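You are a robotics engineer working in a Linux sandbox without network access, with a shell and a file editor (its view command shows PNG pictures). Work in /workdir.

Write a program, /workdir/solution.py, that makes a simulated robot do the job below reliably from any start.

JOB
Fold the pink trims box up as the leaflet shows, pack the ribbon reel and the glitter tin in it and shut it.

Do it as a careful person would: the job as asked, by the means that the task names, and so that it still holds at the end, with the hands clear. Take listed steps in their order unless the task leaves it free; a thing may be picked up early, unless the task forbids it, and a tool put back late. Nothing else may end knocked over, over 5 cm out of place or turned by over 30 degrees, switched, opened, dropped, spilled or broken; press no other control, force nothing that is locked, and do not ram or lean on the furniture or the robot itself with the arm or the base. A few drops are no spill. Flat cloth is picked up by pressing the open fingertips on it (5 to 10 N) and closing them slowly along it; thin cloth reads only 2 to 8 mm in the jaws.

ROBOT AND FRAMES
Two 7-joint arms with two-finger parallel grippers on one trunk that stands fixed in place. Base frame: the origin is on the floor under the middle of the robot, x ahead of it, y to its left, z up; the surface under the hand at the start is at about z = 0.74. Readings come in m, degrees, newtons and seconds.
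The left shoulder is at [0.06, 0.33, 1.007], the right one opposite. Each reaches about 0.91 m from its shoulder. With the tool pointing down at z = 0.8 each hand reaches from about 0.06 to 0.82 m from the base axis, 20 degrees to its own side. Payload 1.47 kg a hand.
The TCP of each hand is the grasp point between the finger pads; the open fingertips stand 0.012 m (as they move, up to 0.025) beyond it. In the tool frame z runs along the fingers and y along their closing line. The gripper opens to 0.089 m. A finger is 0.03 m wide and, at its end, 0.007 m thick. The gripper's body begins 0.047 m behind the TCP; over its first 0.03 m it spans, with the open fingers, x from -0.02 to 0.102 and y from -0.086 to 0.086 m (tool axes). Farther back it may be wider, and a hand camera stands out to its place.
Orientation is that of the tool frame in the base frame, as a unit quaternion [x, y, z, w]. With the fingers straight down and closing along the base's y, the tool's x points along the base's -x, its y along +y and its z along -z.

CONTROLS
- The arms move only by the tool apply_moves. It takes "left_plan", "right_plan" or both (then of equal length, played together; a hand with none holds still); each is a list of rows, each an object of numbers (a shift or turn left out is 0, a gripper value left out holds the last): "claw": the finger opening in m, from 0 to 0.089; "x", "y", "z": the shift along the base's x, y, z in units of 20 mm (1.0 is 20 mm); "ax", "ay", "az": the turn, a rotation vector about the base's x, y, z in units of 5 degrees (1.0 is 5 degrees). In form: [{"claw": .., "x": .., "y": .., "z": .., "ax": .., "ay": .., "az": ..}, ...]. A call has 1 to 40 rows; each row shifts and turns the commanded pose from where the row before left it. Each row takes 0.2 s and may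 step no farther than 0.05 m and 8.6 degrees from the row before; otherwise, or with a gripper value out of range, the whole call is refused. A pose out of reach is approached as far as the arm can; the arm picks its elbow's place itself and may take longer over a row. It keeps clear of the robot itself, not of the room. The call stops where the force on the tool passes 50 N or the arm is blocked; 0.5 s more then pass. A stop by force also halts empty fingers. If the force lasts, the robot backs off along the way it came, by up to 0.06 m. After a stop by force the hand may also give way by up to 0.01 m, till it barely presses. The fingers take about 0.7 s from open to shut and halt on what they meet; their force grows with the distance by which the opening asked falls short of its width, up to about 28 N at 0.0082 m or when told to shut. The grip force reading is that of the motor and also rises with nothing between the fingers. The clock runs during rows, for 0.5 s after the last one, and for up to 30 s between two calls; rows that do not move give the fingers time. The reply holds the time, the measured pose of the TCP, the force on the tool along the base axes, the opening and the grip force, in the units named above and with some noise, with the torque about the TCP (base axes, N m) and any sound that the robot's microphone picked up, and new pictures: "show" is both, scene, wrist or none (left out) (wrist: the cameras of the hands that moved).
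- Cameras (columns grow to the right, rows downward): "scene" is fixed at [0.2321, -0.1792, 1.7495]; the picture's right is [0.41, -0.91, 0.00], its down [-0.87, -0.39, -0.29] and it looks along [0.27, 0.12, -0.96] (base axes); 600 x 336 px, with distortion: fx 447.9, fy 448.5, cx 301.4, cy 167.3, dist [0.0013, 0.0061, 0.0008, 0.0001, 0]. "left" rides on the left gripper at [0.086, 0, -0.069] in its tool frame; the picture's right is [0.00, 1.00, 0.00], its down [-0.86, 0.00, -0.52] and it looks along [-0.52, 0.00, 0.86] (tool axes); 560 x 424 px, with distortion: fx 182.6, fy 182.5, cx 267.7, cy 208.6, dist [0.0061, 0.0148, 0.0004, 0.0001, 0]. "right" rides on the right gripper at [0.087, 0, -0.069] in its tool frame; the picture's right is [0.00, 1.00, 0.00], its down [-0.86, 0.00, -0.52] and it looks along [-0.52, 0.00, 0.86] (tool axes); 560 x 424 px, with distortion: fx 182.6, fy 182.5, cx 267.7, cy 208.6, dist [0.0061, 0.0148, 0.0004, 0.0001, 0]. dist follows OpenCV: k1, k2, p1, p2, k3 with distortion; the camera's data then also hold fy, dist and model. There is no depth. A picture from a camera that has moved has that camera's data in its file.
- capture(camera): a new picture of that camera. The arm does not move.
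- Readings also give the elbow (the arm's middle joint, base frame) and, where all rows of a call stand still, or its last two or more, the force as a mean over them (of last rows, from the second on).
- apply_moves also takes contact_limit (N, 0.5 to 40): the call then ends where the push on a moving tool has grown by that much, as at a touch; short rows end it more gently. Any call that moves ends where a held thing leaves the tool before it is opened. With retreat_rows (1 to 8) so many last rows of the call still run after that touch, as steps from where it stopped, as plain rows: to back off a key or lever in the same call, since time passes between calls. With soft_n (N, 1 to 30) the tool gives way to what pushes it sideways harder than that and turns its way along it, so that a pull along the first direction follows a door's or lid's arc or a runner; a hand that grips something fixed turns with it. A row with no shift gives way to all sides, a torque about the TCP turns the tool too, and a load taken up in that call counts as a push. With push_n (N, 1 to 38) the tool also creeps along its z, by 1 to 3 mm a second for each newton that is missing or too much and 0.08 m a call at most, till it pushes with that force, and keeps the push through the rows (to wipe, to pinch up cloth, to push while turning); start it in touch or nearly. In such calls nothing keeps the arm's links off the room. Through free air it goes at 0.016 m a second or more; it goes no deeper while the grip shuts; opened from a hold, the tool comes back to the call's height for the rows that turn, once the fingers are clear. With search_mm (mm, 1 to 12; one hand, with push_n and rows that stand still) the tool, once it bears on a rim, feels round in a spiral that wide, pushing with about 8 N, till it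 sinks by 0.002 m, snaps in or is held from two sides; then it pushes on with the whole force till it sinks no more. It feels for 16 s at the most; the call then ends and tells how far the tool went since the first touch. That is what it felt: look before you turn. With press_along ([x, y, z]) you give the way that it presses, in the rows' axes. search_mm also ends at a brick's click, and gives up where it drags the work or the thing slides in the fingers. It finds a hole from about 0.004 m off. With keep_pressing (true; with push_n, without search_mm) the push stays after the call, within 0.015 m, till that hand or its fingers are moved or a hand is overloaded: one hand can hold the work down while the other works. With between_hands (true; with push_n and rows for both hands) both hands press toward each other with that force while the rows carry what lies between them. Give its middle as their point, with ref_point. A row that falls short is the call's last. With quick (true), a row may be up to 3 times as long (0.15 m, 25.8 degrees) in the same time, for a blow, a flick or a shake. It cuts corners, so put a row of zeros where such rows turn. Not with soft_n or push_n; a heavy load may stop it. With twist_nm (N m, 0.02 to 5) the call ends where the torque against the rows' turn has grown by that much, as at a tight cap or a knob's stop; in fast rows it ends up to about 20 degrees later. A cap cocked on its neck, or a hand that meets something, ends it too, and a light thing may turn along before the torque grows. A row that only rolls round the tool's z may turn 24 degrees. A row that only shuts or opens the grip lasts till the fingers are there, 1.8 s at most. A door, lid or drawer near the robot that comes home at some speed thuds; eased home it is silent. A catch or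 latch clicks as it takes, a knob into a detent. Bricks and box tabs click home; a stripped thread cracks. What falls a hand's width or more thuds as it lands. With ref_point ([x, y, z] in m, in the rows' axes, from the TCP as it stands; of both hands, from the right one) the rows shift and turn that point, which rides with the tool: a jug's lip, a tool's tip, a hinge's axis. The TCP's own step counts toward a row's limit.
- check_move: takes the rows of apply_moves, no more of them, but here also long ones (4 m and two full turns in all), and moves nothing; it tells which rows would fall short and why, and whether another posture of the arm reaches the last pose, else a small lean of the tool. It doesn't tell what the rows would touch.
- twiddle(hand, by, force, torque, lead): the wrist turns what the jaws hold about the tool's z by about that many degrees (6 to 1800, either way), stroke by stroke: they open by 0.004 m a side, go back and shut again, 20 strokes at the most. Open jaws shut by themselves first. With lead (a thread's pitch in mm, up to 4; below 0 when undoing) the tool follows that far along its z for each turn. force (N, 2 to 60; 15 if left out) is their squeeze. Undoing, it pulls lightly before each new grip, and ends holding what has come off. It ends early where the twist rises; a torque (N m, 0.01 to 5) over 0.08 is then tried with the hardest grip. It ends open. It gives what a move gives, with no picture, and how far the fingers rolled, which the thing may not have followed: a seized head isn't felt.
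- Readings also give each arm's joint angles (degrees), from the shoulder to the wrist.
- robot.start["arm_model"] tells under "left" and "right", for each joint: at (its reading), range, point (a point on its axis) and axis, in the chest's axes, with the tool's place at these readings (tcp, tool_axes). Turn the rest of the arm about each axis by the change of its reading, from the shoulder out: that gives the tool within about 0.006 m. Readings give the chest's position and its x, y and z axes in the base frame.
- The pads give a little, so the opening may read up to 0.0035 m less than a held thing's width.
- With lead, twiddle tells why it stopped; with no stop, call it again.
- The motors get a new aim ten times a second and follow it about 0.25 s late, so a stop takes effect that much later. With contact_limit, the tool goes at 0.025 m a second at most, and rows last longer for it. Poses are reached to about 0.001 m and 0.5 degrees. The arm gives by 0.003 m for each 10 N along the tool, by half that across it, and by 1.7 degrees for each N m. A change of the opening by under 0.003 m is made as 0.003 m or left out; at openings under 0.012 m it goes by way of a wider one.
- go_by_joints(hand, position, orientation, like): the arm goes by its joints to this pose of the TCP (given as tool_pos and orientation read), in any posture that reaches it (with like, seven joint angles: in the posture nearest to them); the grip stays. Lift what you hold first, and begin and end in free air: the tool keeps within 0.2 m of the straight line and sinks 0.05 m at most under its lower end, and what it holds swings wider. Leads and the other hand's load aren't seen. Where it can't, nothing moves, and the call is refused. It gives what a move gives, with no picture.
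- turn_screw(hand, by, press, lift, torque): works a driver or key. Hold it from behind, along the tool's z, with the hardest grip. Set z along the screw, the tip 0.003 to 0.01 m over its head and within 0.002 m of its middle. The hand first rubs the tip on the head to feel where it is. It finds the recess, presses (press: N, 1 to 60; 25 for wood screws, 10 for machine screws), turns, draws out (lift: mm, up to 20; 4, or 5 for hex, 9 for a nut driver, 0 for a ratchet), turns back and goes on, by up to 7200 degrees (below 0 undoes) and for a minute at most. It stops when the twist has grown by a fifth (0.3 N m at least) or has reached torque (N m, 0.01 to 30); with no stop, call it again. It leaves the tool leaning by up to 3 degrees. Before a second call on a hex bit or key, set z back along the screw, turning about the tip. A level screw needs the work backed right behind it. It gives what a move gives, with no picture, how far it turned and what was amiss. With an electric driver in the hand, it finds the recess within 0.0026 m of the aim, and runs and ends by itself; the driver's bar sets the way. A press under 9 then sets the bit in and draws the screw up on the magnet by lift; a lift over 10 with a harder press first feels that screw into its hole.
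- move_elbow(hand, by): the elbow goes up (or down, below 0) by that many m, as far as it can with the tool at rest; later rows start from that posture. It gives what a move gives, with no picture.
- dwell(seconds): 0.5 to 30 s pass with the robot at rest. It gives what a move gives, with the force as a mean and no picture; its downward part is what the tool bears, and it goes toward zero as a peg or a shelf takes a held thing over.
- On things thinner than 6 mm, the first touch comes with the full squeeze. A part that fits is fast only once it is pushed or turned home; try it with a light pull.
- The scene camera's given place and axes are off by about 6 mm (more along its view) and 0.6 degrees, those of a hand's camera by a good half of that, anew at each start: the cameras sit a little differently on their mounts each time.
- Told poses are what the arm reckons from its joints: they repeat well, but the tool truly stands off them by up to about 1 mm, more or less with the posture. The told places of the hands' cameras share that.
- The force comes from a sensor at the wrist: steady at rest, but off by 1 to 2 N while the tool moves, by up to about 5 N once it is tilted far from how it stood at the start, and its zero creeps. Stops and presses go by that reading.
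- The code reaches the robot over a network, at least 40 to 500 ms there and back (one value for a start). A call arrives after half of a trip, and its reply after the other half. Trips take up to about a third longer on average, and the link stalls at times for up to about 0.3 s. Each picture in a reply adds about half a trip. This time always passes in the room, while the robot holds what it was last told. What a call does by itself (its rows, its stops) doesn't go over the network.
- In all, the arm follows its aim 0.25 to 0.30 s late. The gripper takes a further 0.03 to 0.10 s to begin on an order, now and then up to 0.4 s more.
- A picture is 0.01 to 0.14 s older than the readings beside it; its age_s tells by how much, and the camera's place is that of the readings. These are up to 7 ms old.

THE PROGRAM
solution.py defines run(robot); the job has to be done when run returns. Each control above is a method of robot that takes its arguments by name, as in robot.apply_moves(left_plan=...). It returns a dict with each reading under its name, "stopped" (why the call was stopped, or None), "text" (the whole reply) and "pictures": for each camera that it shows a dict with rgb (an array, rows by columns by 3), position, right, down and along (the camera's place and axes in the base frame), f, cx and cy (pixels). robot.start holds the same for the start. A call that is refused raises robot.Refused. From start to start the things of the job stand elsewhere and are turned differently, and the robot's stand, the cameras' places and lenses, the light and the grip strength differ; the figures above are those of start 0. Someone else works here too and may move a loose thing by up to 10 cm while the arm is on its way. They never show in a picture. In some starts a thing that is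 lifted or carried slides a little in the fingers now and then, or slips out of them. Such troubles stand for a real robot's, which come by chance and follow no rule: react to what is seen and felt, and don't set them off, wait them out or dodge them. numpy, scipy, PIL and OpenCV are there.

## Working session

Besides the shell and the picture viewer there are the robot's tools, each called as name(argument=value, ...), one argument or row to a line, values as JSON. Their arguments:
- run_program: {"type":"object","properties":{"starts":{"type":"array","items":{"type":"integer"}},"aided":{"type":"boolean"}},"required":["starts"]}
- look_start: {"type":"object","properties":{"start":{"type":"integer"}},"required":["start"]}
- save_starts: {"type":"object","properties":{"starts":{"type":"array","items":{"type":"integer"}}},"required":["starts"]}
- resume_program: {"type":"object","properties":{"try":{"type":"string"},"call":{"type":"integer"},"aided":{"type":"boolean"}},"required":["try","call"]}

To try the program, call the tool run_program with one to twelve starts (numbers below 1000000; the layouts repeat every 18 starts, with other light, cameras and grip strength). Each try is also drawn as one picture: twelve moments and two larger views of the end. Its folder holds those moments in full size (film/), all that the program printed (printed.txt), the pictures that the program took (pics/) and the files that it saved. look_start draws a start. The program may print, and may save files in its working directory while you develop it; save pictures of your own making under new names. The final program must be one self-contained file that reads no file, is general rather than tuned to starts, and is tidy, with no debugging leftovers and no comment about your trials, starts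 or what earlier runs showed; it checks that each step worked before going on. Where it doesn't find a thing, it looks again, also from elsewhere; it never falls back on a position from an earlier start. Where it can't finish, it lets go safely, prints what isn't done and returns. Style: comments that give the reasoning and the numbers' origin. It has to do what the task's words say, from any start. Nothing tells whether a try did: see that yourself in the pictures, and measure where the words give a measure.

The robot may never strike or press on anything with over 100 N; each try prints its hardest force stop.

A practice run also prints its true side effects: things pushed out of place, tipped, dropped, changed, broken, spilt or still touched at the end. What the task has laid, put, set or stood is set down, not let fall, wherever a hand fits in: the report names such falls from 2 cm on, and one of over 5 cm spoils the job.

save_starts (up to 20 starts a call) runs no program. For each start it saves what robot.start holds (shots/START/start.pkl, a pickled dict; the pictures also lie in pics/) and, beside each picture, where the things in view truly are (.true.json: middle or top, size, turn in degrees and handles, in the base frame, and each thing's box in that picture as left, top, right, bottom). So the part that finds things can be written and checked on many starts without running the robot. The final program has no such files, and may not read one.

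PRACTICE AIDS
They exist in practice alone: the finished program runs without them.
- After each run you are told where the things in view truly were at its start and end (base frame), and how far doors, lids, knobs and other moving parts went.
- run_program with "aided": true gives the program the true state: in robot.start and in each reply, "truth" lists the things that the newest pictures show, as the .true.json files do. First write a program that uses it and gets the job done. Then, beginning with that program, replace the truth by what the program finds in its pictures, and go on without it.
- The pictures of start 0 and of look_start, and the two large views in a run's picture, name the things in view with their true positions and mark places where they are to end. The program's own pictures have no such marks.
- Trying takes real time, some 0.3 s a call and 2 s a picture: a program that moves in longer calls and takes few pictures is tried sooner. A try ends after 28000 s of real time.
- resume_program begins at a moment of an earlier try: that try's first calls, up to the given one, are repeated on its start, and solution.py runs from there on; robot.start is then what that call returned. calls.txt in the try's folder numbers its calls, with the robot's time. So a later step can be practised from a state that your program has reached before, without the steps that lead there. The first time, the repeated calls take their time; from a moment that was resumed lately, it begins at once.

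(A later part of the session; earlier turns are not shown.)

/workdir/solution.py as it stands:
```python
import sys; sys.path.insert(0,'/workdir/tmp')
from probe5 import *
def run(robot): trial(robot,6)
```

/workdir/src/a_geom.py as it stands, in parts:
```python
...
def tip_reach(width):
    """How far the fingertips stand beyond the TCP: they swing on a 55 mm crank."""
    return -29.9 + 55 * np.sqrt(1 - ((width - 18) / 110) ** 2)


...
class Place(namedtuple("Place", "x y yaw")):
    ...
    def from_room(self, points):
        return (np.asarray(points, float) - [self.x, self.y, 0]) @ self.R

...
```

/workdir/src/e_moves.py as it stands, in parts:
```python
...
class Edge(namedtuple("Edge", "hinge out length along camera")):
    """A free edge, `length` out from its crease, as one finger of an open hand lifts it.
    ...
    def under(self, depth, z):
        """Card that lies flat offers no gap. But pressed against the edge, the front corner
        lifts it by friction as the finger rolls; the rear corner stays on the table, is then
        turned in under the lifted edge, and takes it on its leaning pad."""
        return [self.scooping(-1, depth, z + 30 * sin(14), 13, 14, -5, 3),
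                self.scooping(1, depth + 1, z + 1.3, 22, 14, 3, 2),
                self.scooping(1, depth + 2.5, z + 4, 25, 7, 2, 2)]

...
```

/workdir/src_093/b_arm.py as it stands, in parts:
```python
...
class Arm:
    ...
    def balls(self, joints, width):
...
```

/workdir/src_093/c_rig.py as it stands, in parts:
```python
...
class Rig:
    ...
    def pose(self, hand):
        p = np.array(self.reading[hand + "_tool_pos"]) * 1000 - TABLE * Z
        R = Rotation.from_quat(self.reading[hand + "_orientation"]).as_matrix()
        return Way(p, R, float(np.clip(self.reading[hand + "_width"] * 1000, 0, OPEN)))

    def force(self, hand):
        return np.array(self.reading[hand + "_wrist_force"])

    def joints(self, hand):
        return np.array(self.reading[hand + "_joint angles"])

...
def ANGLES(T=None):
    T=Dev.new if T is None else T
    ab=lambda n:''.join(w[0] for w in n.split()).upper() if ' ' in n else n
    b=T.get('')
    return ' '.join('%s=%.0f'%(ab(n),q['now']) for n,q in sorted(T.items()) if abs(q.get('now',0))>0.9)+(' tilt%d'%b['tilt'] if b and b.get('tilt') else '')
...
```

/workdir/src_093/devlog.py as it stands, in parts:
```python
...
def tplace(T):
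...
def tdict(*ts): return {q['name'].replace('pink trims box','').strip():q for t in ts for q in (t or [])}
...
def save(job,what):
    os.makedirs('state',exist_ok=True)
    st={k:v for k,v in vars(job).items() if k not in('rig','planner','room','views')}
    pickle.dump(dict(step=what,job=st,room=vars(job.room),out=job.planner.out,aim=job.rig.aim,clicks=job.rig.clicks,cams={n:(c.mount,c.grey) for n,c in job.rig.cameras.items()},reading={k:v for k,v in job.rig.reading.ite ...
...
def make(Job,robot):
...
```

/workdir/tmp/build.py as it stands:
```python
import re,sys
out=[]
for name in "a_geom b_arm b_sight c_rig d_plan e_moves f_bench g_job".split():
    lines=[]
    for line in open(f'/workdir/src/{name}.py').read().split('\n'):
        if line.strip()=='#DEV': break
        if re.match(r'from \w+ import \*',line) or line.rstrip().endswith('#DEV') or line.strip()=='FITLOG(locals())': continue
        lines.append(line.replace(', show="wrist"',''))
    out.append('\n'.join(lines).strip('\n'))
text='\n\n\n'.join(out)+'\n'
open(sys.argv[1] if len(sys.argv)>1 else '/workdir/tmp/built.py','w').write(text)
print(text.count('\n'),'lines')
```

resume_program(
  try="094_start413",
  call=220,
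  aided=true,
)

```text
start 413: the program ran to its end; ended at 493 s after 12 calls; force stops 0; side effects: trims box roll is still touched; trims box right side is still touched; picture: runs/098_start413/film.png
truly, at the start (base frame, m): pink trims box middle [0.339, -0.089, 0.741], turned 174.0 degrees; ribbon reel middle [0.481, 0.186, 0.755], turned 104.0 degrees; pink trims box inside top [0.339, -0.09, 0.743], turned 174.0 degrees; glitter tin middle [0.393, 0.164, 0.754], turned 104.0 degrees; ribbon board middle [0.437, 0.175, 0.743], turned 104.0 degrees; pink trims box left side middle [0.457, -0.101, 0.741], turned to -0.0 degrees (shut 90.0, open 0.0); pink trims box inner wall middle [0.356, 0.068, 0.741], turned to -0.0 degrees (shut 90.0, open 0.0); pink trims box front wall middle [0.349, 0.009, 0.741], turned to -0.0 degrees (shut 90.0, open 0.0); pink trims box back wall middle [0.329, -0.186, 0.741], turned to -0.0 degrees (shut 90.0, open 0.0); pink trims box left front ear middle [0.467, -0.004, 0.741], turned to -0.0 degrees (shut 90.0, open 0.0); pink trims box left back ear middle [0.446, -0.198, 0.741], turned to 0.0 degrees (shut 90.0, open 0.0); pink trims box wall top middle [0.353, 0.039, 0.741], turned to -0.0 degrees (shut 90.0, open 0.0); pink trims box right side middle [0.222, -0.076, 0.741], turned to -0.0 degrees (shut 90.0, open 0.0); pink trims box right front ear middle [0.232, 0.021, 0.741], turned to -0.0 degrees (shut 90.0, open 0.0); pink trims box right back ear middle [0.211, -0.173, 0.741], turned to 0.0 degrees (shut 90.0, open 0.0); trims box leaflet middle [0.72, -0.001, 0.873], turned -75.0 degrees
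truly, at the end (base frame, m): pink trims box middle [0.419, -0.088, 0.742], turned -178.0 degrees; ribbon reel middle [0.481, 0.186, 0.755], turned 104.0 degrees; pink trims box inside top [0.419, -0.09, 0.743], turned -178.0 degrees; glitter tin middle [0.393, 0.164, 0.754], turned 104.0 degrees; pink trims box right side middle [0.328, -0.091, 0.768], turned to 89.8 degrees (shut 90.0, open 0.0); pink trims box wall top middle [0.417, -0.02, 0.795], turned to 85.5 degrees (shut 90.0, open 0.0); pink trims box inner wall middle [0.418, -0.023, 0.769], turned to 93.7 degrees (shut 90.0, open 0.0); pink trims box front wall middle [0.417, -0.016, 0.768], turned to 89.5 degrees (shut 90.0, open 0.0); pink trims box right back ear middle [0.359, -0.157, 0.768], turned to 90.9 degrees (shut 90.0, open 0.0); pink trims box left front ear middle [0.48, -0.018, 0.769], turned to 89.6 degrees (shut 90.0, open 0.0); pink trims box left side middle [0.511, -0.086, 0.768], turned to 89.0 degrees (shut 90.0, open 0.0); pink trims box back wall middle [0.422, -0.186, 0.742], turned to -0.0 degrees (shut 90.0, open 0.0); pink trims box left back ear middle [0.484, -0.153, 0.769], turned to 93.2 degrees (shut 90.0, open 0.0); pink trims box right lid wing middle [0.318, -0.285, 0.742], turned to 0.3 degrees (shut 90.0, open 0.0); pink trims box lid middle [0.425, -0.279, 0.741], turned to 0.0 degrees (shut 90.0, open 0.0); ribbon board middle [0.437, 0.175, 0.743], turned 104.0 degrees
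truly, parts that move: pink trims box left side turns from 90 (shut) to 0 (open) degrees: -0 at the start, -0 to 90.3 on the way, 89 at the end; pink trims box inner wall turns from 90 (shut) to 0 (open) degrees: -0 at the start, -0 to 108.8 on the way, 93.7 at the end; pink trims box front wall turns from 90 (shut) to 0 (open) degrees: -0 at the start, -0 to 90.5 on the way, 89.5 at the end; pink trims box back wall turns from 90 (shut) to 0 (open) degrees: -0 at the start, -0.4 to 0.2 on the way, -0 at the end; pink trims box left front ear turns from 90 (shut) to 0 (open) degrees: -0 at the start, -0 to 90.9 on the way, 89.6 at the end; pink trims box left back ear turns from 90 (shut) to 0 (open) degrees: 0 at the start, 0 to 93.5 on the way, 93.2 at the end; pink trims box wall top turns from 90 (shut) to 0 (open) degrees: -0 at the start, -0 to 98.2 on the way, 85.5 at the end; pink trims box right side turns from 90 (shut) to 0 (open) degrees: -0 at the start, -0 to 90 on the way, 89.8 at the end
left [-1. -0. -0.] (0, -12) tip [  -0.4 -170.2  131.1] want [   0.  -173.9   36.5] FW=31 IW=1 LBE=94 LFE=77 LS=77 RBE=91 RFE=84 RS=90 WT=12 Place(x=np.float64(419.3241315946986), y=np.float64(-87.50012703219662), yaw=np.float64(-178.418136683466)) holder [91.7 13.2 46.9]
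touch False
```

```bash
cd /workdir; cat tmp/last.txt
```

```text
#1   l tip[  0.2 -41.8  36.1] e[0.2 3.4 4. ] F[-0.3  1.7  5.4] w0 FW=90 IW=35 WT=98 box[ 0. -6.]
#2   l tip[  1.1 -35.5  48.3] e[1.1 0.3 0.3] F[0.5 1.1 1.1] w0 FW=87 IW=24 WT=88 box[ 0.  -6.3]
#3   l tip[ -0.2 -62.9  58.8] e[-0.4  0.3  1. ] F[-0.5  1.4  1. ] w56 FW=86 IW=26 WT=86 box[-0. -7.]
#4   l tip[  0.3 -62.2  37.2] e[ 0.4 -0.   0.9] F[0.  1.3 1.4] w56 FW=86 IW=24 WT=86 box[ 0.  -6.7]
#5   l tip[ -0.2 -59.3  10.2] e[-0.4 -0.7  1.6] F[-0.5 -1.5  3.2] w34 FW=90 IW=54 WT=97 box[ 0. -4.]
#7   l tip[ -0.5 -71.    8.9] e[-0.7 -2.3  0.2] F[-0.6 -4.3  2.2] w10 FW=90 IW=109 WT=72 box[ 0.1 -3.3]
#9   l tip[ -1.2 -66.6  60.4] e[-1.1  1.3 15.4] F[-0.9 -0.4  3. ] w0 FW=90 IW=94 WT=86 box[ 0.1 -5.3] :: heard: click, click stopped in row 3 (left hand): TOUCH
```

```bash
cd /workdir && sed -i 's/trial(robot,6)/trial(robot,-5)/' solution.py
```

```text
(no output)
```

resume_program(
  try="094_start413",
  call=220,
  aided=true,
)

```text
start 413: the program ran to its end; ended at 493 s after 12 calls; force stops 0; side effects: trims box roll is still touched; trims box right side is still touched; picture: runs/099_start413/film.png
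truly, at the start (base frame, m): pink trims box middle [0.339, -0.089, 0.741], turned 174.0 degrees; ribbon reel middle [0.481, 0.186, 0.755], turned 104.0 degrees; pink trims box inside top [0.339, -0.09, 0.743], turned 174.0 degrees; glitter tin middle [0.393, 0.164, 0.754], turned 104.0 degrees; ribbon board middle [0.437, 0.175, 0.743], turned 104.0 degrees; pink trims box left side middle [0.457, -0.101, 0.741], turned to -0.0 degrees (shut 90.0, open 0.0); pink trims box inner wall middle [0.356, 0.068, 0.741], turned to -0.0 degrees (shut 90.0, open 0.0); pink trims box front wall middle [0.349, 0.009, 0.741], turned to -0.0 degrees (shut 90.0, open 0.0); pink trims box back wall middle [0.329, -0.186, 0.741], turned to -0.0 degrees (shut 90.0, open 0.0); pink trims box left front ear middle [0.467, -0.004, 0.741], turned to -0.0 degrees (shut 90.0, open 0.0); pink trims box left back ear middle [0.446, -0.198, 0.741], turned to 0.0 degrees (shut 90.0, open 0.0); pink trims box wall top middle [0.353, 0.039, 0.741], turned to -0.0 degrees (shut 90.0, open 0.0); pink trims box right side middle [0.222, -0.076, 0.741], turned to -0.0 degrees (shut 90.0, open 0.0); pink trims box right front ear middle [0.232, 0.021, 0.741], turned to -0.0 degrees (shut 90.0, open 0.0); pink trims box right back ear middle [0.211, -0.173, 0.741], turned to 0.0 degrees (shut 90.0, open 0.0); trims box leaflet middle [0.72, -0.001, 0.873], turned -75.0 degrees
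truly, at the end (base frame, m): pink trims box middle [0.42, -0.088, 0.742], turned -179.0 degrees; ribbon reel middle [0.481, 0.186, 0.755], turned 104.0 degrees; pink trims box inside top [0.42, -0.09, 0.743], turned -179.0 degrees; glitter tin middle [0.393, 0.164, 0.754], turned 104.0 degrees; pink trims box right side middle [0.328, -0.09, 0.768], turned to 89.7 degrees (shut 90.0, open 0.0); pink trims box wall top middle [0.418, -0.02, 0.795], turned to 80.1 degrees (shut 90.0, open 0.0); pink trims box inner wall middle [0.418, -0.023, 0.77], turned to 99.0 degrees (shut 90.0, open 0.0); pink trims box front wall middle [0.418, -0.016, 0.768], turned to 89.6 degrees (shut 90.0, open 0.0); pink trims box right back ear middle [0.359, -0.157, 0.768], turned to 90.9 degrees (shut 90.0, open 0.0); pink trims box left front ear middle [0.481, -0.018, 0.769], turned to 89.6 degrees (shut 90.0, open 0.0); pink trims box left side middle [0.512, -0.086, 0.768], turned to 88.8 degrees (shut 90.0, open 0.0); pink trims box back wall middle [0.422, -0.186, 0.742], turned to -0.0 degrees (shut 90.0, open 0.0); pink trims box left back ear middle [0.484, -0.153, 0.769], turned to 93.1 degrees (shut 90.0, open 0.0); pink trims box right lid wing middle [0.318, -0.285, 0.742], turned to 0.3 degrees (shut 90.0, open 0.0); pink trims box lid middle [0.425, -0.279, 0.742], turned to 0.0 degrees (shut 90.0, open 0.0); ribbon board middle [0.437, 0.175, 0.743], turned 104.0 degrees
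truly, parts that move: pink trims box left side turns from 90 (shut) to 0 (open) degrees: -0 at the start, -0 to 90.5 on the way, 88.8 at the end; pink trims box inner wall turns from 90 (shut) to 0 (open) degrees: -0 at the start, -0 to 109.9 on the way, 99 at the end; pink trims box front wall turns from 90 (shut) to 0 (open) degrees: -0 at the start, -0 to 90.4 on the way, 89.6 at the end; pink trims box back wall turns from 90 (shut) to 0 (open) degrees: -0 at the start, -0.3 to 0.1 on the way, -0 at the end; pink trims box left front ear turns from 90 (shut) to 0 (open) degrees: -0 at the start, -0 to 91.9 on the way, 89.6 at the end; pink trims box left back ear turns from 90 (shut) to 0 (open) degrees: 0 at the start, 0 to 93.5 on the way, 93.1 at the end; pink trims box wall top turns from 90 (shut) to 0 (open) degrees: -0 at the start, -0 to 98.1 on the way, 80.1 at the end; pink trims box right side turns from 90 (shut) to 0 (open) degrees: -0 at the start, -0 to 90 on the way, 89.7 at the end
left [-1. -0. -0.] (0, -12) tip [  -0.4 -170.2  131.1] want [   0.  -173.9   36.5] FW=31 IW=1 LBE=94 LFE=77 LS=77 RBE=91 RFE=84 RS=90 WT=12 Place(x=np.float64(419.3241315946986), y=np.float64(-87.50012703219662), yaw=np.float64(-178.418136683466)) holder [91.7 13.2 46.9]
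touch False
```

```bash
cd /workdir; cat tmp/last.txt
```

```text
#1   l tip[ -0.  -40.1  37.6] e[0.1 5.1 5.5] F[-0.2  3.5  7.1] w0 FW=90 IW=46 WT=98 box[0.1 3.8]
#2   l tip[  0.4 -34.4  49.2] e[0.3 1.5 1.2] F[-1.1  1.2  1.8] w0 FW=86 IW=32 WT=85 box[-0.1  4.3]
#3   l tip[ -0.4 -61.6  58.7] e[-0.5  1.2  0.9] F[-0.6  2.7  1.6] w56 FW=84 IW=34 WT=84 box[0.1 3.8]
#4   l tip[  0.7 -61.8  37.2] e[0.5 0.5 0.9] F[0.9 2.1 2.1] w56 FW=84 IW=34 WT=84 box[-0.   3.8]
#5   l tip[ -0.7 -57.7   8.7] e[-0.7  0.7  0.1] F[-0.2  1.8  2.1] w36 FW=89 IW=61 WT=97 box[-0.   3.8]
#7   l tip[  0.2 -66.    9.7] e[-0.   2.5  1. ] F[-0.8  5.1  1.4] w9 FW=90 IW=110 WT=70 box[0.4 1.8]
#9   l tip[ -0.7 -67.6  60.2] e[-0.8  0.5 15.1] F[ 0.4 -0.9  2.3] w0 FW=90 IW=99 WT=80 box[-0.5  5.7] :: heard: click, click stopped in row 3 (left hand): TOUCH
```

```bash
cd /workdir && cat > solution.py <<'E'
import sys; sys.path.insert(0,'/workdir/tmp')
from probe5 import *
def run(robot):
    print(robot.start['text'][:1500])
    job=make(Job,robot); rig=job.rig if 0 else None
E
cat > solution.py <<'E'
import sys,pickle; sys.path.insert(0,'/workdir/tmp')
from probe5 import *
def run(robot):
    print([l for l in robot.start['text'].split('\n') if 'force' in l or 'joint a' in l or 'stop' in l])
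    job=make(Job,robot); rig=job.rig
    rs=[robot.capture(camera=c) for c in ('scene','left','right')]
    T=tdict(*[r.get('truth') for r in rs]); B=tplace(T)
    print(ANGLES(T),np.array(B))
    bl={}
    for h in HANDS:
        w=rig.pose(h); print(h,B.from_room(w.p+w.R[:,2]*tip_reach(w.width)),w.width,rig.force(h)@B.R,'z',w.R[:,2]@B.R*100,'x',w.R[:,0]@B.R*100)
        bl[h]=rig.arms[h].balls(rig.joints(h),w.width)[0]
    D=np.linalg.norm(bl['left'][:,None]-bl['right'],axis=2)-ARM_RADII[:,None]-ARM_RADII
    for i in np.argsort(D.ravel())[:5]: print(np.unravel_index(i,D.shape),D.ravel()[i])
E
```

```text
(no output)
```

resume_program(
  try="094_start408",
  call=44,
  aided=true,
)

```text
start 408: the program ran to its end; ended at 94 s after 3 calls; force stops 1, the hardest at 50 N; side effects: trims box is still touched; picture: runs/100_start408/film.png
truly, at the start (base frame, m): pink trims box middle [0.426, -0.142, 0.741], turned 175.0 degrees; ribbon reel middle [0.437, 0.113, 0.755], turned -11.0 degrees; pink trims box inside top [0.426, -0.144, 0.743], turned 175.0 degrees; glitter tin middle [0.454, 0.202, 0.754], turned -11.0 degrees; pink trims box left side middle [0.544, -0.152, 0.741], turned to -0.0 degrees (shut 90.0, open 0.0); pink trims box back wall middle [0.418, -0.24, 0.741], turned to -0.0 degrees (shut 90.0, open 0.0); pink trims box left back ear middle [0.536, -0.249, 0.741], turned to 0.0 degrees (shut 90.0, open 0.0); pink trims box front wall middle [0.434, -0.044, 0.741], turned to -0.0 degrees (shut 90.0, open 0.0); pink trims box left front ear middle [0.552, -0.055, 0.741], turned to -0.0 degrees (shut 90.0, open 0.0); trims box leaflet middle [0.712, -0.208, 0.873], turned -104.0 degrees; pink trims box wall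 top middle [0.437, -0.015, 0.741], turned to -0.0 degrees (shut 90.0, open 0.0); pink trims box right side middle [0.308, -0.133, 0.741], turned to -0.0 degrees (shut 90.0, open 0.0); pink trims box lid middle [0.41, -0.333, 0.741], turned to 0.0 degrees (shut 90.0, open 0.0); pink trims box left lid wing middle [0.516, -0.345, 0.741], turned to 0.0 degrees (shut 90.0, open 0.0); ribbon board middle [0.445, 0.158, 0.743], turned -11.0 degrees; pink trims box right back ear middle [0.3, -0.23, 0.741], turned to 0.0 degrees (shut 90.0, open 0.0)
truly, at the end (base frame, m): pink trims box middle [0.433, -0.144, 0.741], turned 175.0 degrees; ribbon reel middle [0.437, 0.113, 0.755], turned -11.0 degrees; pink trims box inside top [0.433, -0.146, 0.743], turned 175.0 degrees; glitter tin middle [0.454, 0.202, 0.754], turned -11.0 degrees; pink trims box right side middle [0.317, -0.133, 0.749], turned to 15.6 degrees (shut 90.0, open 0.0); pink trims box left side middle [0.551, -0.155, 0.742], turned to 0.1 degrees (shut 90.0, open 0.0); pink trims box right front ear middle [0.326, -0.036, 0.749], turned to -0.0 degrees (shut 90.0, open 0.0); pink trims box back wall middle [0.424, -0.242, 0.741], turned to 0.0 degrees (shut 90.0, open 0.0); pink trims box front wall middle [0.442, -0.046, 0.742], turned to 0.2 degrees (shut 90.0, open 0.0); pink trims box left back ear middle [0.542, -0.252, 0.742], turned to 0.1 degrees (shut 90.0, open 0.0); pink trims box right back ear middle [0.308, -0.23, 0.749], turned to 0.0 degrees (shut 90.0, open 0.0); pink trims box left front ear middle [0.56, -0.058, 0.742], turned to 0.2 degrees (shut 90.0, open 0.0); pink trims box wall top middle [0.445, -0.016, 0.742], turned to -0.0 degrees (shut 90.0, open 0.0); pink trims box inner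 wall middle [0.448, 0.013, 0.742], turned to -0.0 degrees (shut 90.0, open 0.0); pink trims box lid middle [0.416, -0.334, 0.741], turned to -0.0 degrees (shut 90.0, open 0.0); pink trims box left lid wing middle [0.522, -0.347, 0.742], turned to 0.0 degrees (shut 90.0, open 0.0)
truly, parts that move: pink trims box left side turns from 90 (shut) to 0 (open) degrees: -0 at the start, -0 to 0.1 on the way, 0.1 at the end; pink trims box back wall turns from 90 (shut) to 0 (open) degrees: -0 at the start, -0 to -0 on the way, 0 at the end; pink trims box left back ear turns from 90 (shut) to 0 (open) degrees: 0 at the start, 0 to 0.1 on the way, 0.1 at the end; pink trims box front wall turns from 90 (shut) to 0 (open) degrees: -0 at the start, -0 to 0.2 on the way, 0.2 at the end; pink trims box left front ear turns from 90 (shut) to 0 (open) degrees: -0 at the start, -0 to 0.2 on the way, 0.2 at the end; pink trims box wall top turns from 90 (shut) to 0 (open) degrees: -0 at the start, -0 to -0 on the way, -0 at the end; pink trims box right side turns from 90 (shut) to 0 (open) degrees: -0 at the start, -0 to 15.6 on the way, 15.6 at the end; pink trims box lid turns from 90 (shut) to 0 (open) degrees: 0 at the start, 0 to 0 on the way, -0 at the end
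['left_wrist_force: [1.8, -0.5, 0.5]', 'left_finger_force: 0.1', 'left_joint angles: [46.3, 19.7, 15.9, 124.7, -51.0, 32.8, 8.3]', 'right_wrist_force: [-1.6, -2.2, 5.2]', 'right_finger_force: 0.2', 'right_joint angles: [6.3, 18.5, 1.9, 137.2, 78.2, 43.8, 79.2]', 'stops so far: 1, the hardest at 50 N', 'stopped in row 16 (right hand): the force on the tool passed its limit at 50 N (the readings are from after the stop); the commanded pose is now the measured one']
RS=16 [ 433.2 -143.8  174.7]
left [ 89.  -24.2  55.4] 88.9 [-1.8  0.3  0.5] z [-40.6  -0.3 -91.4] x [ -0.  100.   -0.4]
right [-34.8  -9.4  11.8] 0.0 [1.4 2.3 5.2] z [ -0.5 -70.6 -70.8] x [ 70.   50.4 -50.7]
(np.int64(1), np.int64(6)) 58.563386460294666
(np.int64(3), np.int64(6)) 64.86693021727663
(np.int64(1), np.int64(4)) 70.03902356055181
(np.int64(1), np.int64(11)) 72.51554639497915
(np.int64(5), np.int64(6)) 73.55742481639113
```

```bash
cd /workdir; python -c "
from PIL import Image,ImageDraw
import glob
fs=sorted(glob.glob('runs/100_start408/pics/*.png'))[-3:]
print(fs)
ims=[Image.open(f).convert('RGB') for f in fs]
m=Image.new('RGB',(1720,424)); x=0
for im in ims: m.paste(im,(x,0)); x+=im.size[0]
m.resize((1400,345)).save('m.png')"
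```

```text
['runs/100_start408/pics/060_scene.png', 'runs/100_start408/pics/061_left.png', 'runs/100_start408/pics/062_right.png']
```

View /workdir/m.png

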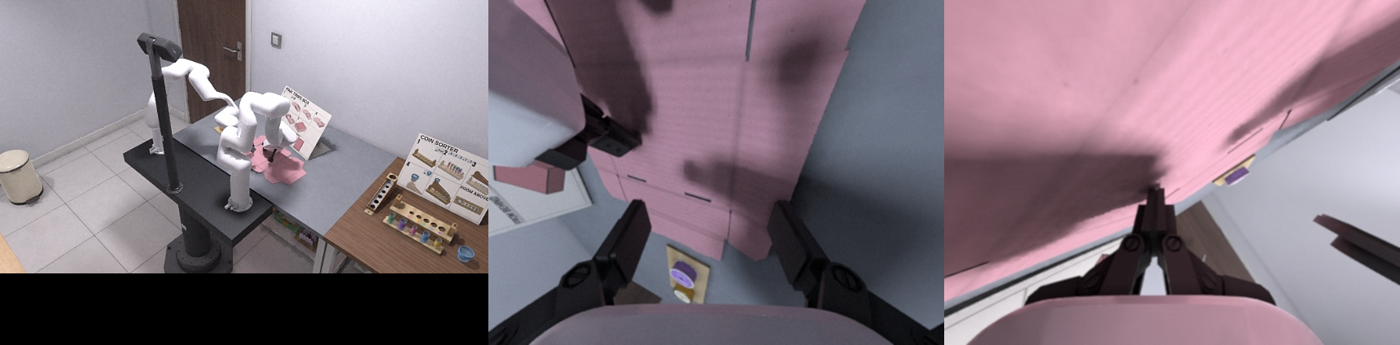

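```bash
cd /workdir && cat > solution.py <<'E'
import sys,pickle; sys.path.insert(0,'/workdir/tmp')
from probe5 import *
def run(robot):
    job=make(Job,robot); rig=job.rig
    rs=[robot.capture(camera=c) for c in ('scene','left')]
    T=tdict(*[r.get('truth') for r in rs]); B=job.box=tplace(T)
    out=open('/workdir/tmp/last.txt','w',buffering=1)
    def show():
        o=''
        for h in HANDS:
            w=rig.pose(h); o+=' %s %s F%s'%(h[0],B.from_room(w.p+w.R[:,2]*tip_reach(w.width)),rig.force(h)@B.R)
        t=tplace(Dev.new) if Dev.new else B
        print(o,ANGLES(),B.from_room([t.x,t.y,0])[:2],file=out)
    show()
    edge=Edge(np.array([91.5,-25,0]),U,SIDE_EDGE-SIDE_HINGE,V,V)
    for way in edge.under(5.8,0)+edge.arc(16.3,130):
        try: job.go('left',[way],show='wrist')
        except Miss as m: print(m,file=out); break
        show()
E
```

```text
(no output)
```

resume_program(
  try="094_start408",
  call=43,
  aided=true,
)

```text
start 408: the program ran to its end; ended at 105 s after 17 calls; force stops 0; side effects: trims box is still touched; trims box right side is still touched; picture: runs/101_start408/film.png
truly, at the start (base frame, m): pink trims box middle [0.426, -0.142, 0.741], turned 175.0 degrees; ribbon reel middle [0.437, 0.113, 0.755], turned -11.0 degrees; pink trims box inside top [0.426, -0.144, 0.743], turned 175.0 degrees; glitter tin middle [0.454, 0.202, 0.754], turned -11.0 degrees; pink trims box left side middle [0.544, -0.152, 0.741], turned to -0.0 degrees (shut 90.0, open 0.0); pink trims box back wall middle [0.418, -0.24, 0.741], turned to -0.0 degrees (shut 90.0, open 0.0); pink trims box left back ear middle [0.536, -0.249, 0.741], turned to 0.0 degrees (shut 90.0, open 0.0); pink trims box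 front wall middle [0.434, -0.044, 0.741], turned to -0.0 degrees (shut 90.0, open 0.0); pink trims box left front ear middle [0.552, -0.055, 0.741], turned to -0.0 degrees (shut 90.0, open 0.0); trims box leaflet middle [0.712, -0.208, 0.873], turned -104.0 degrees; pink trims box wall top middle [0.437, -0.015, 0.741], turned to -0.0 degrees (shut 90.0, open 0.0); pink trims box right side middle [0.308, -0.133, 0.741], turned to -0.0 degrees (shut 90.0, open 0.0); pink trims box lid middle [0.41, -0.333, 0.741], turned to 0.0 degrees (shut 90.0, open 0.0); pink trims box left lid wing middle [0.516, -0.345, 0.741], turned to 0.0 degrees (shut 90.0, open 0.0); ribbon board middle [0.445, 0.158, 0.743], turned -11.0 degrees; pink trims box right back ear middle [0.3, -0.23, 0.741], turned to 0.0 degrees (shut 90.0, open 0.0)
truly, at the end (base frame, m): pink trims box middle [0.429, -0.142, 0.741], turned 175.0 degrees; ribbon reel middle [0.437, 0.113, 0.755], turned -11.0 degrees; pink trims box inside top [0.428, -0.144, 0.743], turned 175.0 degrees; glitter tin middle [0.454, 0.202, 0.754], turned -11.0 degrees; pink trims box right side middle [0.355, -0.135, 0.761], turned to 132.3 degrees (shut 90.0, open 0.0); pink trims box left side middle [0.546, -0.153, 0.741], turned to 0.0 degrees (shut 90.0, open 0.0); pink trims box right front ear middle [0.364, -0.038, 0.761], turned to -0.0 degrees (shut 90.0, open 0.0); pink trims box front wall middle [0.438, -0.044, 0.741], turned to 0.0 degrees (shut 90.0, open 0.0); pink trims box back wall middle [0.42, -0.24, 0.741], turned to 0.1 degrees (shut 90.0, open 0.0); pink trims box left back ear middle [0.537, -0.25, 0.742], turned to 0.1 degrees (shut 90.0, open 0.0); pink trims box wall top middle [0.44, -0.015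, 0.742], turned to -0.0 degrees (shut 90.0, open 0.0); pink trims box left front ear middle [0.555, -0.056, 0.742], turned to 0.0 degrees (shut 90.0, open 0.0); pink trims box right back ear middle [0.346, -0.233, 0.761], turned to 0.0 degrees (shut 90.0, open 0.0); pink trims box inner wall middle [0.443, 0.015, 0.742], turned to -0.0 degrees (shut 90.0, open 0.0); pink trims box lid middle [0.411, -0.333, 0.742], turned to -0.0 degrees (shut 90.0, open 0.0); pink trims box left lid wing middle [0.517, -0.346, 0.741], turned to 0.0 degrees (shut 90.0, open 0.0)
truly, parts that move: pink trims box left side turns from 90 (shut) to 0 (open) degrees: -0 at the start, -0 to -0 on the way, 0 at the end; pink trims box back wall turns from 90 (shut) to 0 (open) degrees: -0 at the start, -0 to 0.1 on the way, 0.1 at the end; pink trims box left back ear turns from 90 (shut) to 0 (open) degrees: 0 at the start, 0 to 0.1 on the way, 0.1 at the end; pink trims box front wall turns from 90 (shut) to 0 (open) degrees: -0 at the start, -0 to -0 on the way, 0 at the end; pink trims box left front ear turns from 90 (shut) to 0 (open) degrees: -0 at the start, -0 to -0 on the way, 0 at the end; pink trims box wall top turns from 90 (shut) to 0 (open) degrees: -0 at the start, -0 to -0 on the way, -0 at the end; pink trims box right side turns from 90 (shut) to 0 (open) degrees: -0 at the start, -0 to 132.3 on the way, 132.3 at the end; pink trims box lid turns from 90 (shut) to 0 (open) degrees: 0 at the start, 0 to 0 on the way, -0 at the end
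```

```bash
cd /workdir; cat tmp/last.txt
```

```text
 l [100.1 -20.4   6. ] F[4.7 0.1 3.2] r [-38.1  -9.2  10.8] F[ 0.2  0.2 20.5]  [0. 0.]
 l [ 99.7 -20.4  14.5] F[10.1 -1.7  5. ] r [-38.2  -9.3  10.8] F[ 0.9  0.3 22.9] RS=7 [0. 0.]
 l [101.1 -25.8  22.1] F[ 8.7 -2.6  6.1] r [-38.3  -9.3  10.8] F[ 1.2  1.  23.2] RS=8 [-0.2 -0. ]
 l [ 99.9 -24.8  23. ] F[ 8.2  1.7 -0.4] r [-38.9  -9.3  10.7] F[-0.5  0.4 22.2] RS=8 [-0.9  0. ]
 l [ 98.  -24.4  25.9] F[ 5.9  1.2 -2. ] r [-39.3  -9.5  10.7] F[-1.3 -0.2 21.3] RS=12 [-1.6 -0.4]
 l [ 96.5 -24.7  30.5] F[ 7.6  0.5 -1.7] r [-39.6  -9.4  10.7] F[-1.4 -0.3 21.6] RS=18 [-1.8 -0.4]
 l [ 92.9 -24.8  37.9] F[ 9.6 -0.2  0.6] r [-40.1  -9.2  10.7] F[-2.6 -0.4 20.5] RS=27 [-2.1 -0.4]
 l [ 85.7 -24.5  44.5] F[ 6.1 -0.4  0.3] r [-40.3  -9.3  10.6] F[-2.3 -0.2 21.1] RS=39 [-2.3 -0.3]
 l [ 78.9 -24.6  50.9] F[ 4.4  0.2 -0.1] r [-40.3  -9.3  10.6] F[-2.2 -0.3 21.3] RS=49 [-2.4 -0.3]
 l [ 68.8 -25.3  56.9] F[ 3.   1.  -0.1] r [-40.3  -9.3  10.6] F[-2.  -0.3 21.5] RS=62 [-2.4 -0.3]
 l [ 59.9 -24.9  60.5] F[ 3.1  0.8 -0.4] r [-40.3  -9.3  10.6] F[-2.2 -0.3 21.3] RS=74 [-2.4 -0.3]
 l [ 51.3 -25.   62.4] F[ 3.   1.4 -1. ] r [-40.3  -9.3  10.6] F[-2.3 -0.2 21.3] RS=86 [-2.4 -0.3]
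 l [ 41.1 -24.9  62.3] F[3.  0.2 0. ] r [-40.3  -9.3  10.6] F[-2.3 -0.3 21.1] RS=100 [-2.4 -0.3]
 l [ 32.7 -25.   60.5] F[ 3.   0.5 -0.8] r [-40.3  -9.3  10.6] F[-2.2 -0.3 21.2] RS=112 [-2.4 -0.3]
 l [ 24.  -24.8  56.7] F[3.3 0.6 0.2] r [-40.3  -9.3  10.6] F[-2.1 -0.3 21.2] RS=124 [-2.4 -0.3]
 l [ 19.2 -25.   54.1] F[ 2.9 -0.7  0.3] r [-40.3  -9.3  10.6] F[-2.2 -0.1 21.3] RS=132 [-2.4 -0.3]
```

```bash
cd /workdir && ls runs/094_start409/film | tail -4; cat > tmp/ends.py <<'E'
import sys,glob
from PIL import Image,ImageDraw
ds=sorted(glob.glob('/workdir/runs/%s_start*'%sys.argv[1]))
m=Image.new('RGB',(4*380,((len(ds)+3)//4)*260))
for i,d in enumerate(ds):
    f=sorted(glob.glob(d+'/pics/*_scene.png'))[-1]
    im=Image.open(f).convert('RGB').crop((130,50,510,310)); ImageDraw.Draw(im).text((3,3),d[-3:],fill='yellow')
    m.paste(im,((i%4)*380,(i//4)*260))
m.save('/workdir/m.png')
E
python tmp/ends.py 094
```

```text
08_583s.png
09_668s.png
10_822s.png
11_903s.png
```

View /workdir/m.png

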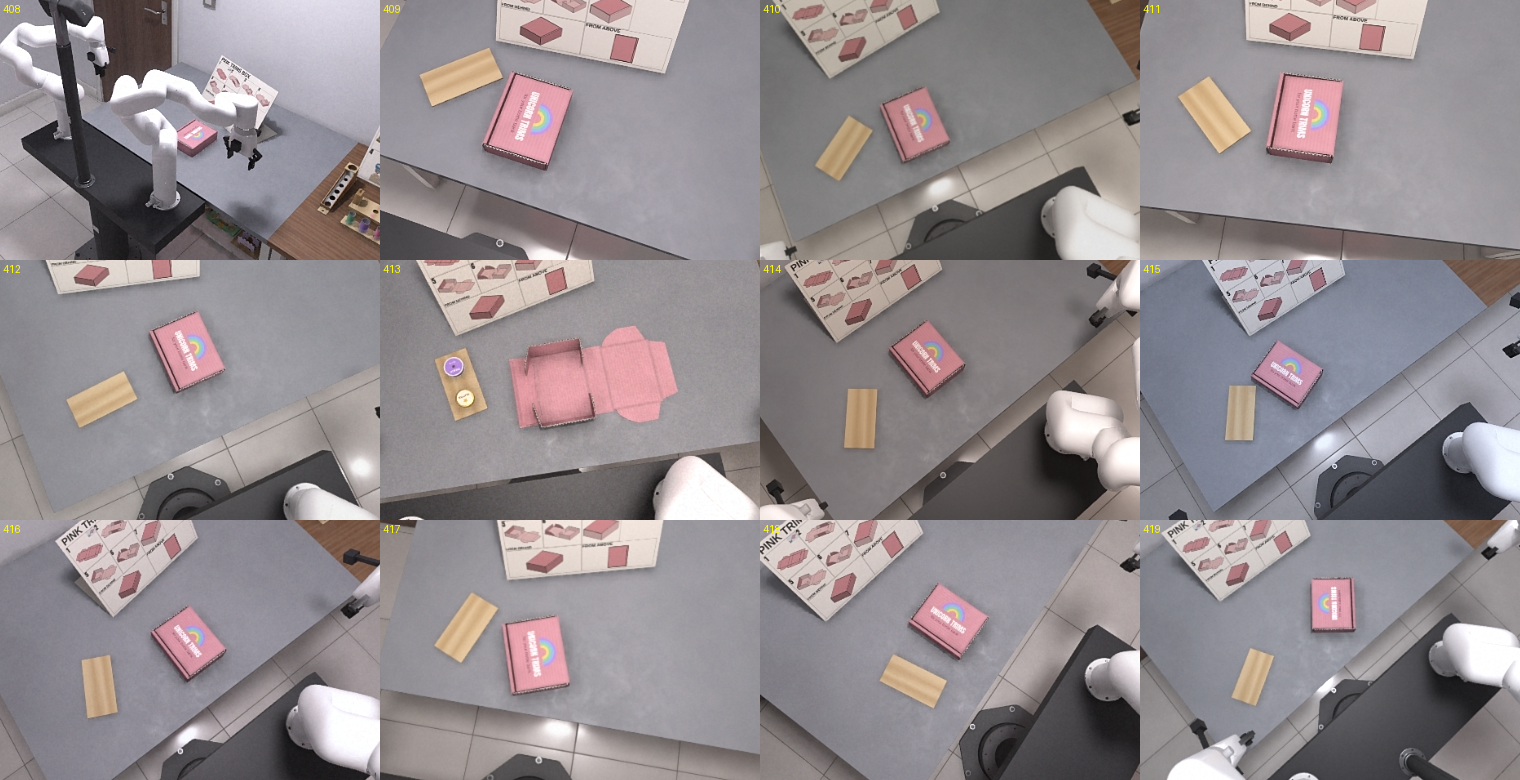

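```bash
cd /workdir && python tmp/build.py solution.py && awk 'length>120{print FILENAME": "FNR": "$0}' solution.py; diff tmp/final_094.py solution.py; cp solution.py tmp/final_102.py; cp -r src src_102; python tmp/seq.py "[17]" 2>&1 | tail -2 | cut -c1-200
```

```text
1876 lines
1094c1094,1095
<     ways += [shut(on_inner_wall(angle, 39), angle, tilt) for angle, tilt in (
---
>     # The finger stays 18 mm from the inner wall's edge, for once it slips off, the walls collapse.
>     ways += [shut(on_inner_wall(angle, 33), angle, tilt) for angle, tilt in (
1097,1098c1098,1100
<     return ways + [pad_at(on_inner_wall(110, 37), lean(-V, tilt) @ upright(camera), width, V, 2) for tilt, width in (
<         (-22, 14), (-22, 26), (-22, 38), (-22, 50), (-20, 60), (-5, 60), (10, 60), (25, 58))]
---
>     # The fingers are quicker than the arm, so they open by only 6 mm a row.
>     return ways + [pad_at(on_inner_wall(110, 32), lean(-V, tilt) @ upright(camera), width, V) for tilt, width in (
>         *((-22, width) for width in range(14, 51, 6)), (-20, 56), (-5, 56), (10, 56), (25, 56))]
17: 339,-89,174 s1 35 s2 35 e [drag 35->384,-90,180] 26 e 27 e 35 e 34 wall [drag 35->429,-105,180] 34 roll 31 seat 35 wR [drag 35->384,15,200] 35 wL 35 flap 35 lid [drag 35->429,-30,180] 18 t19
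peak MB 197
```

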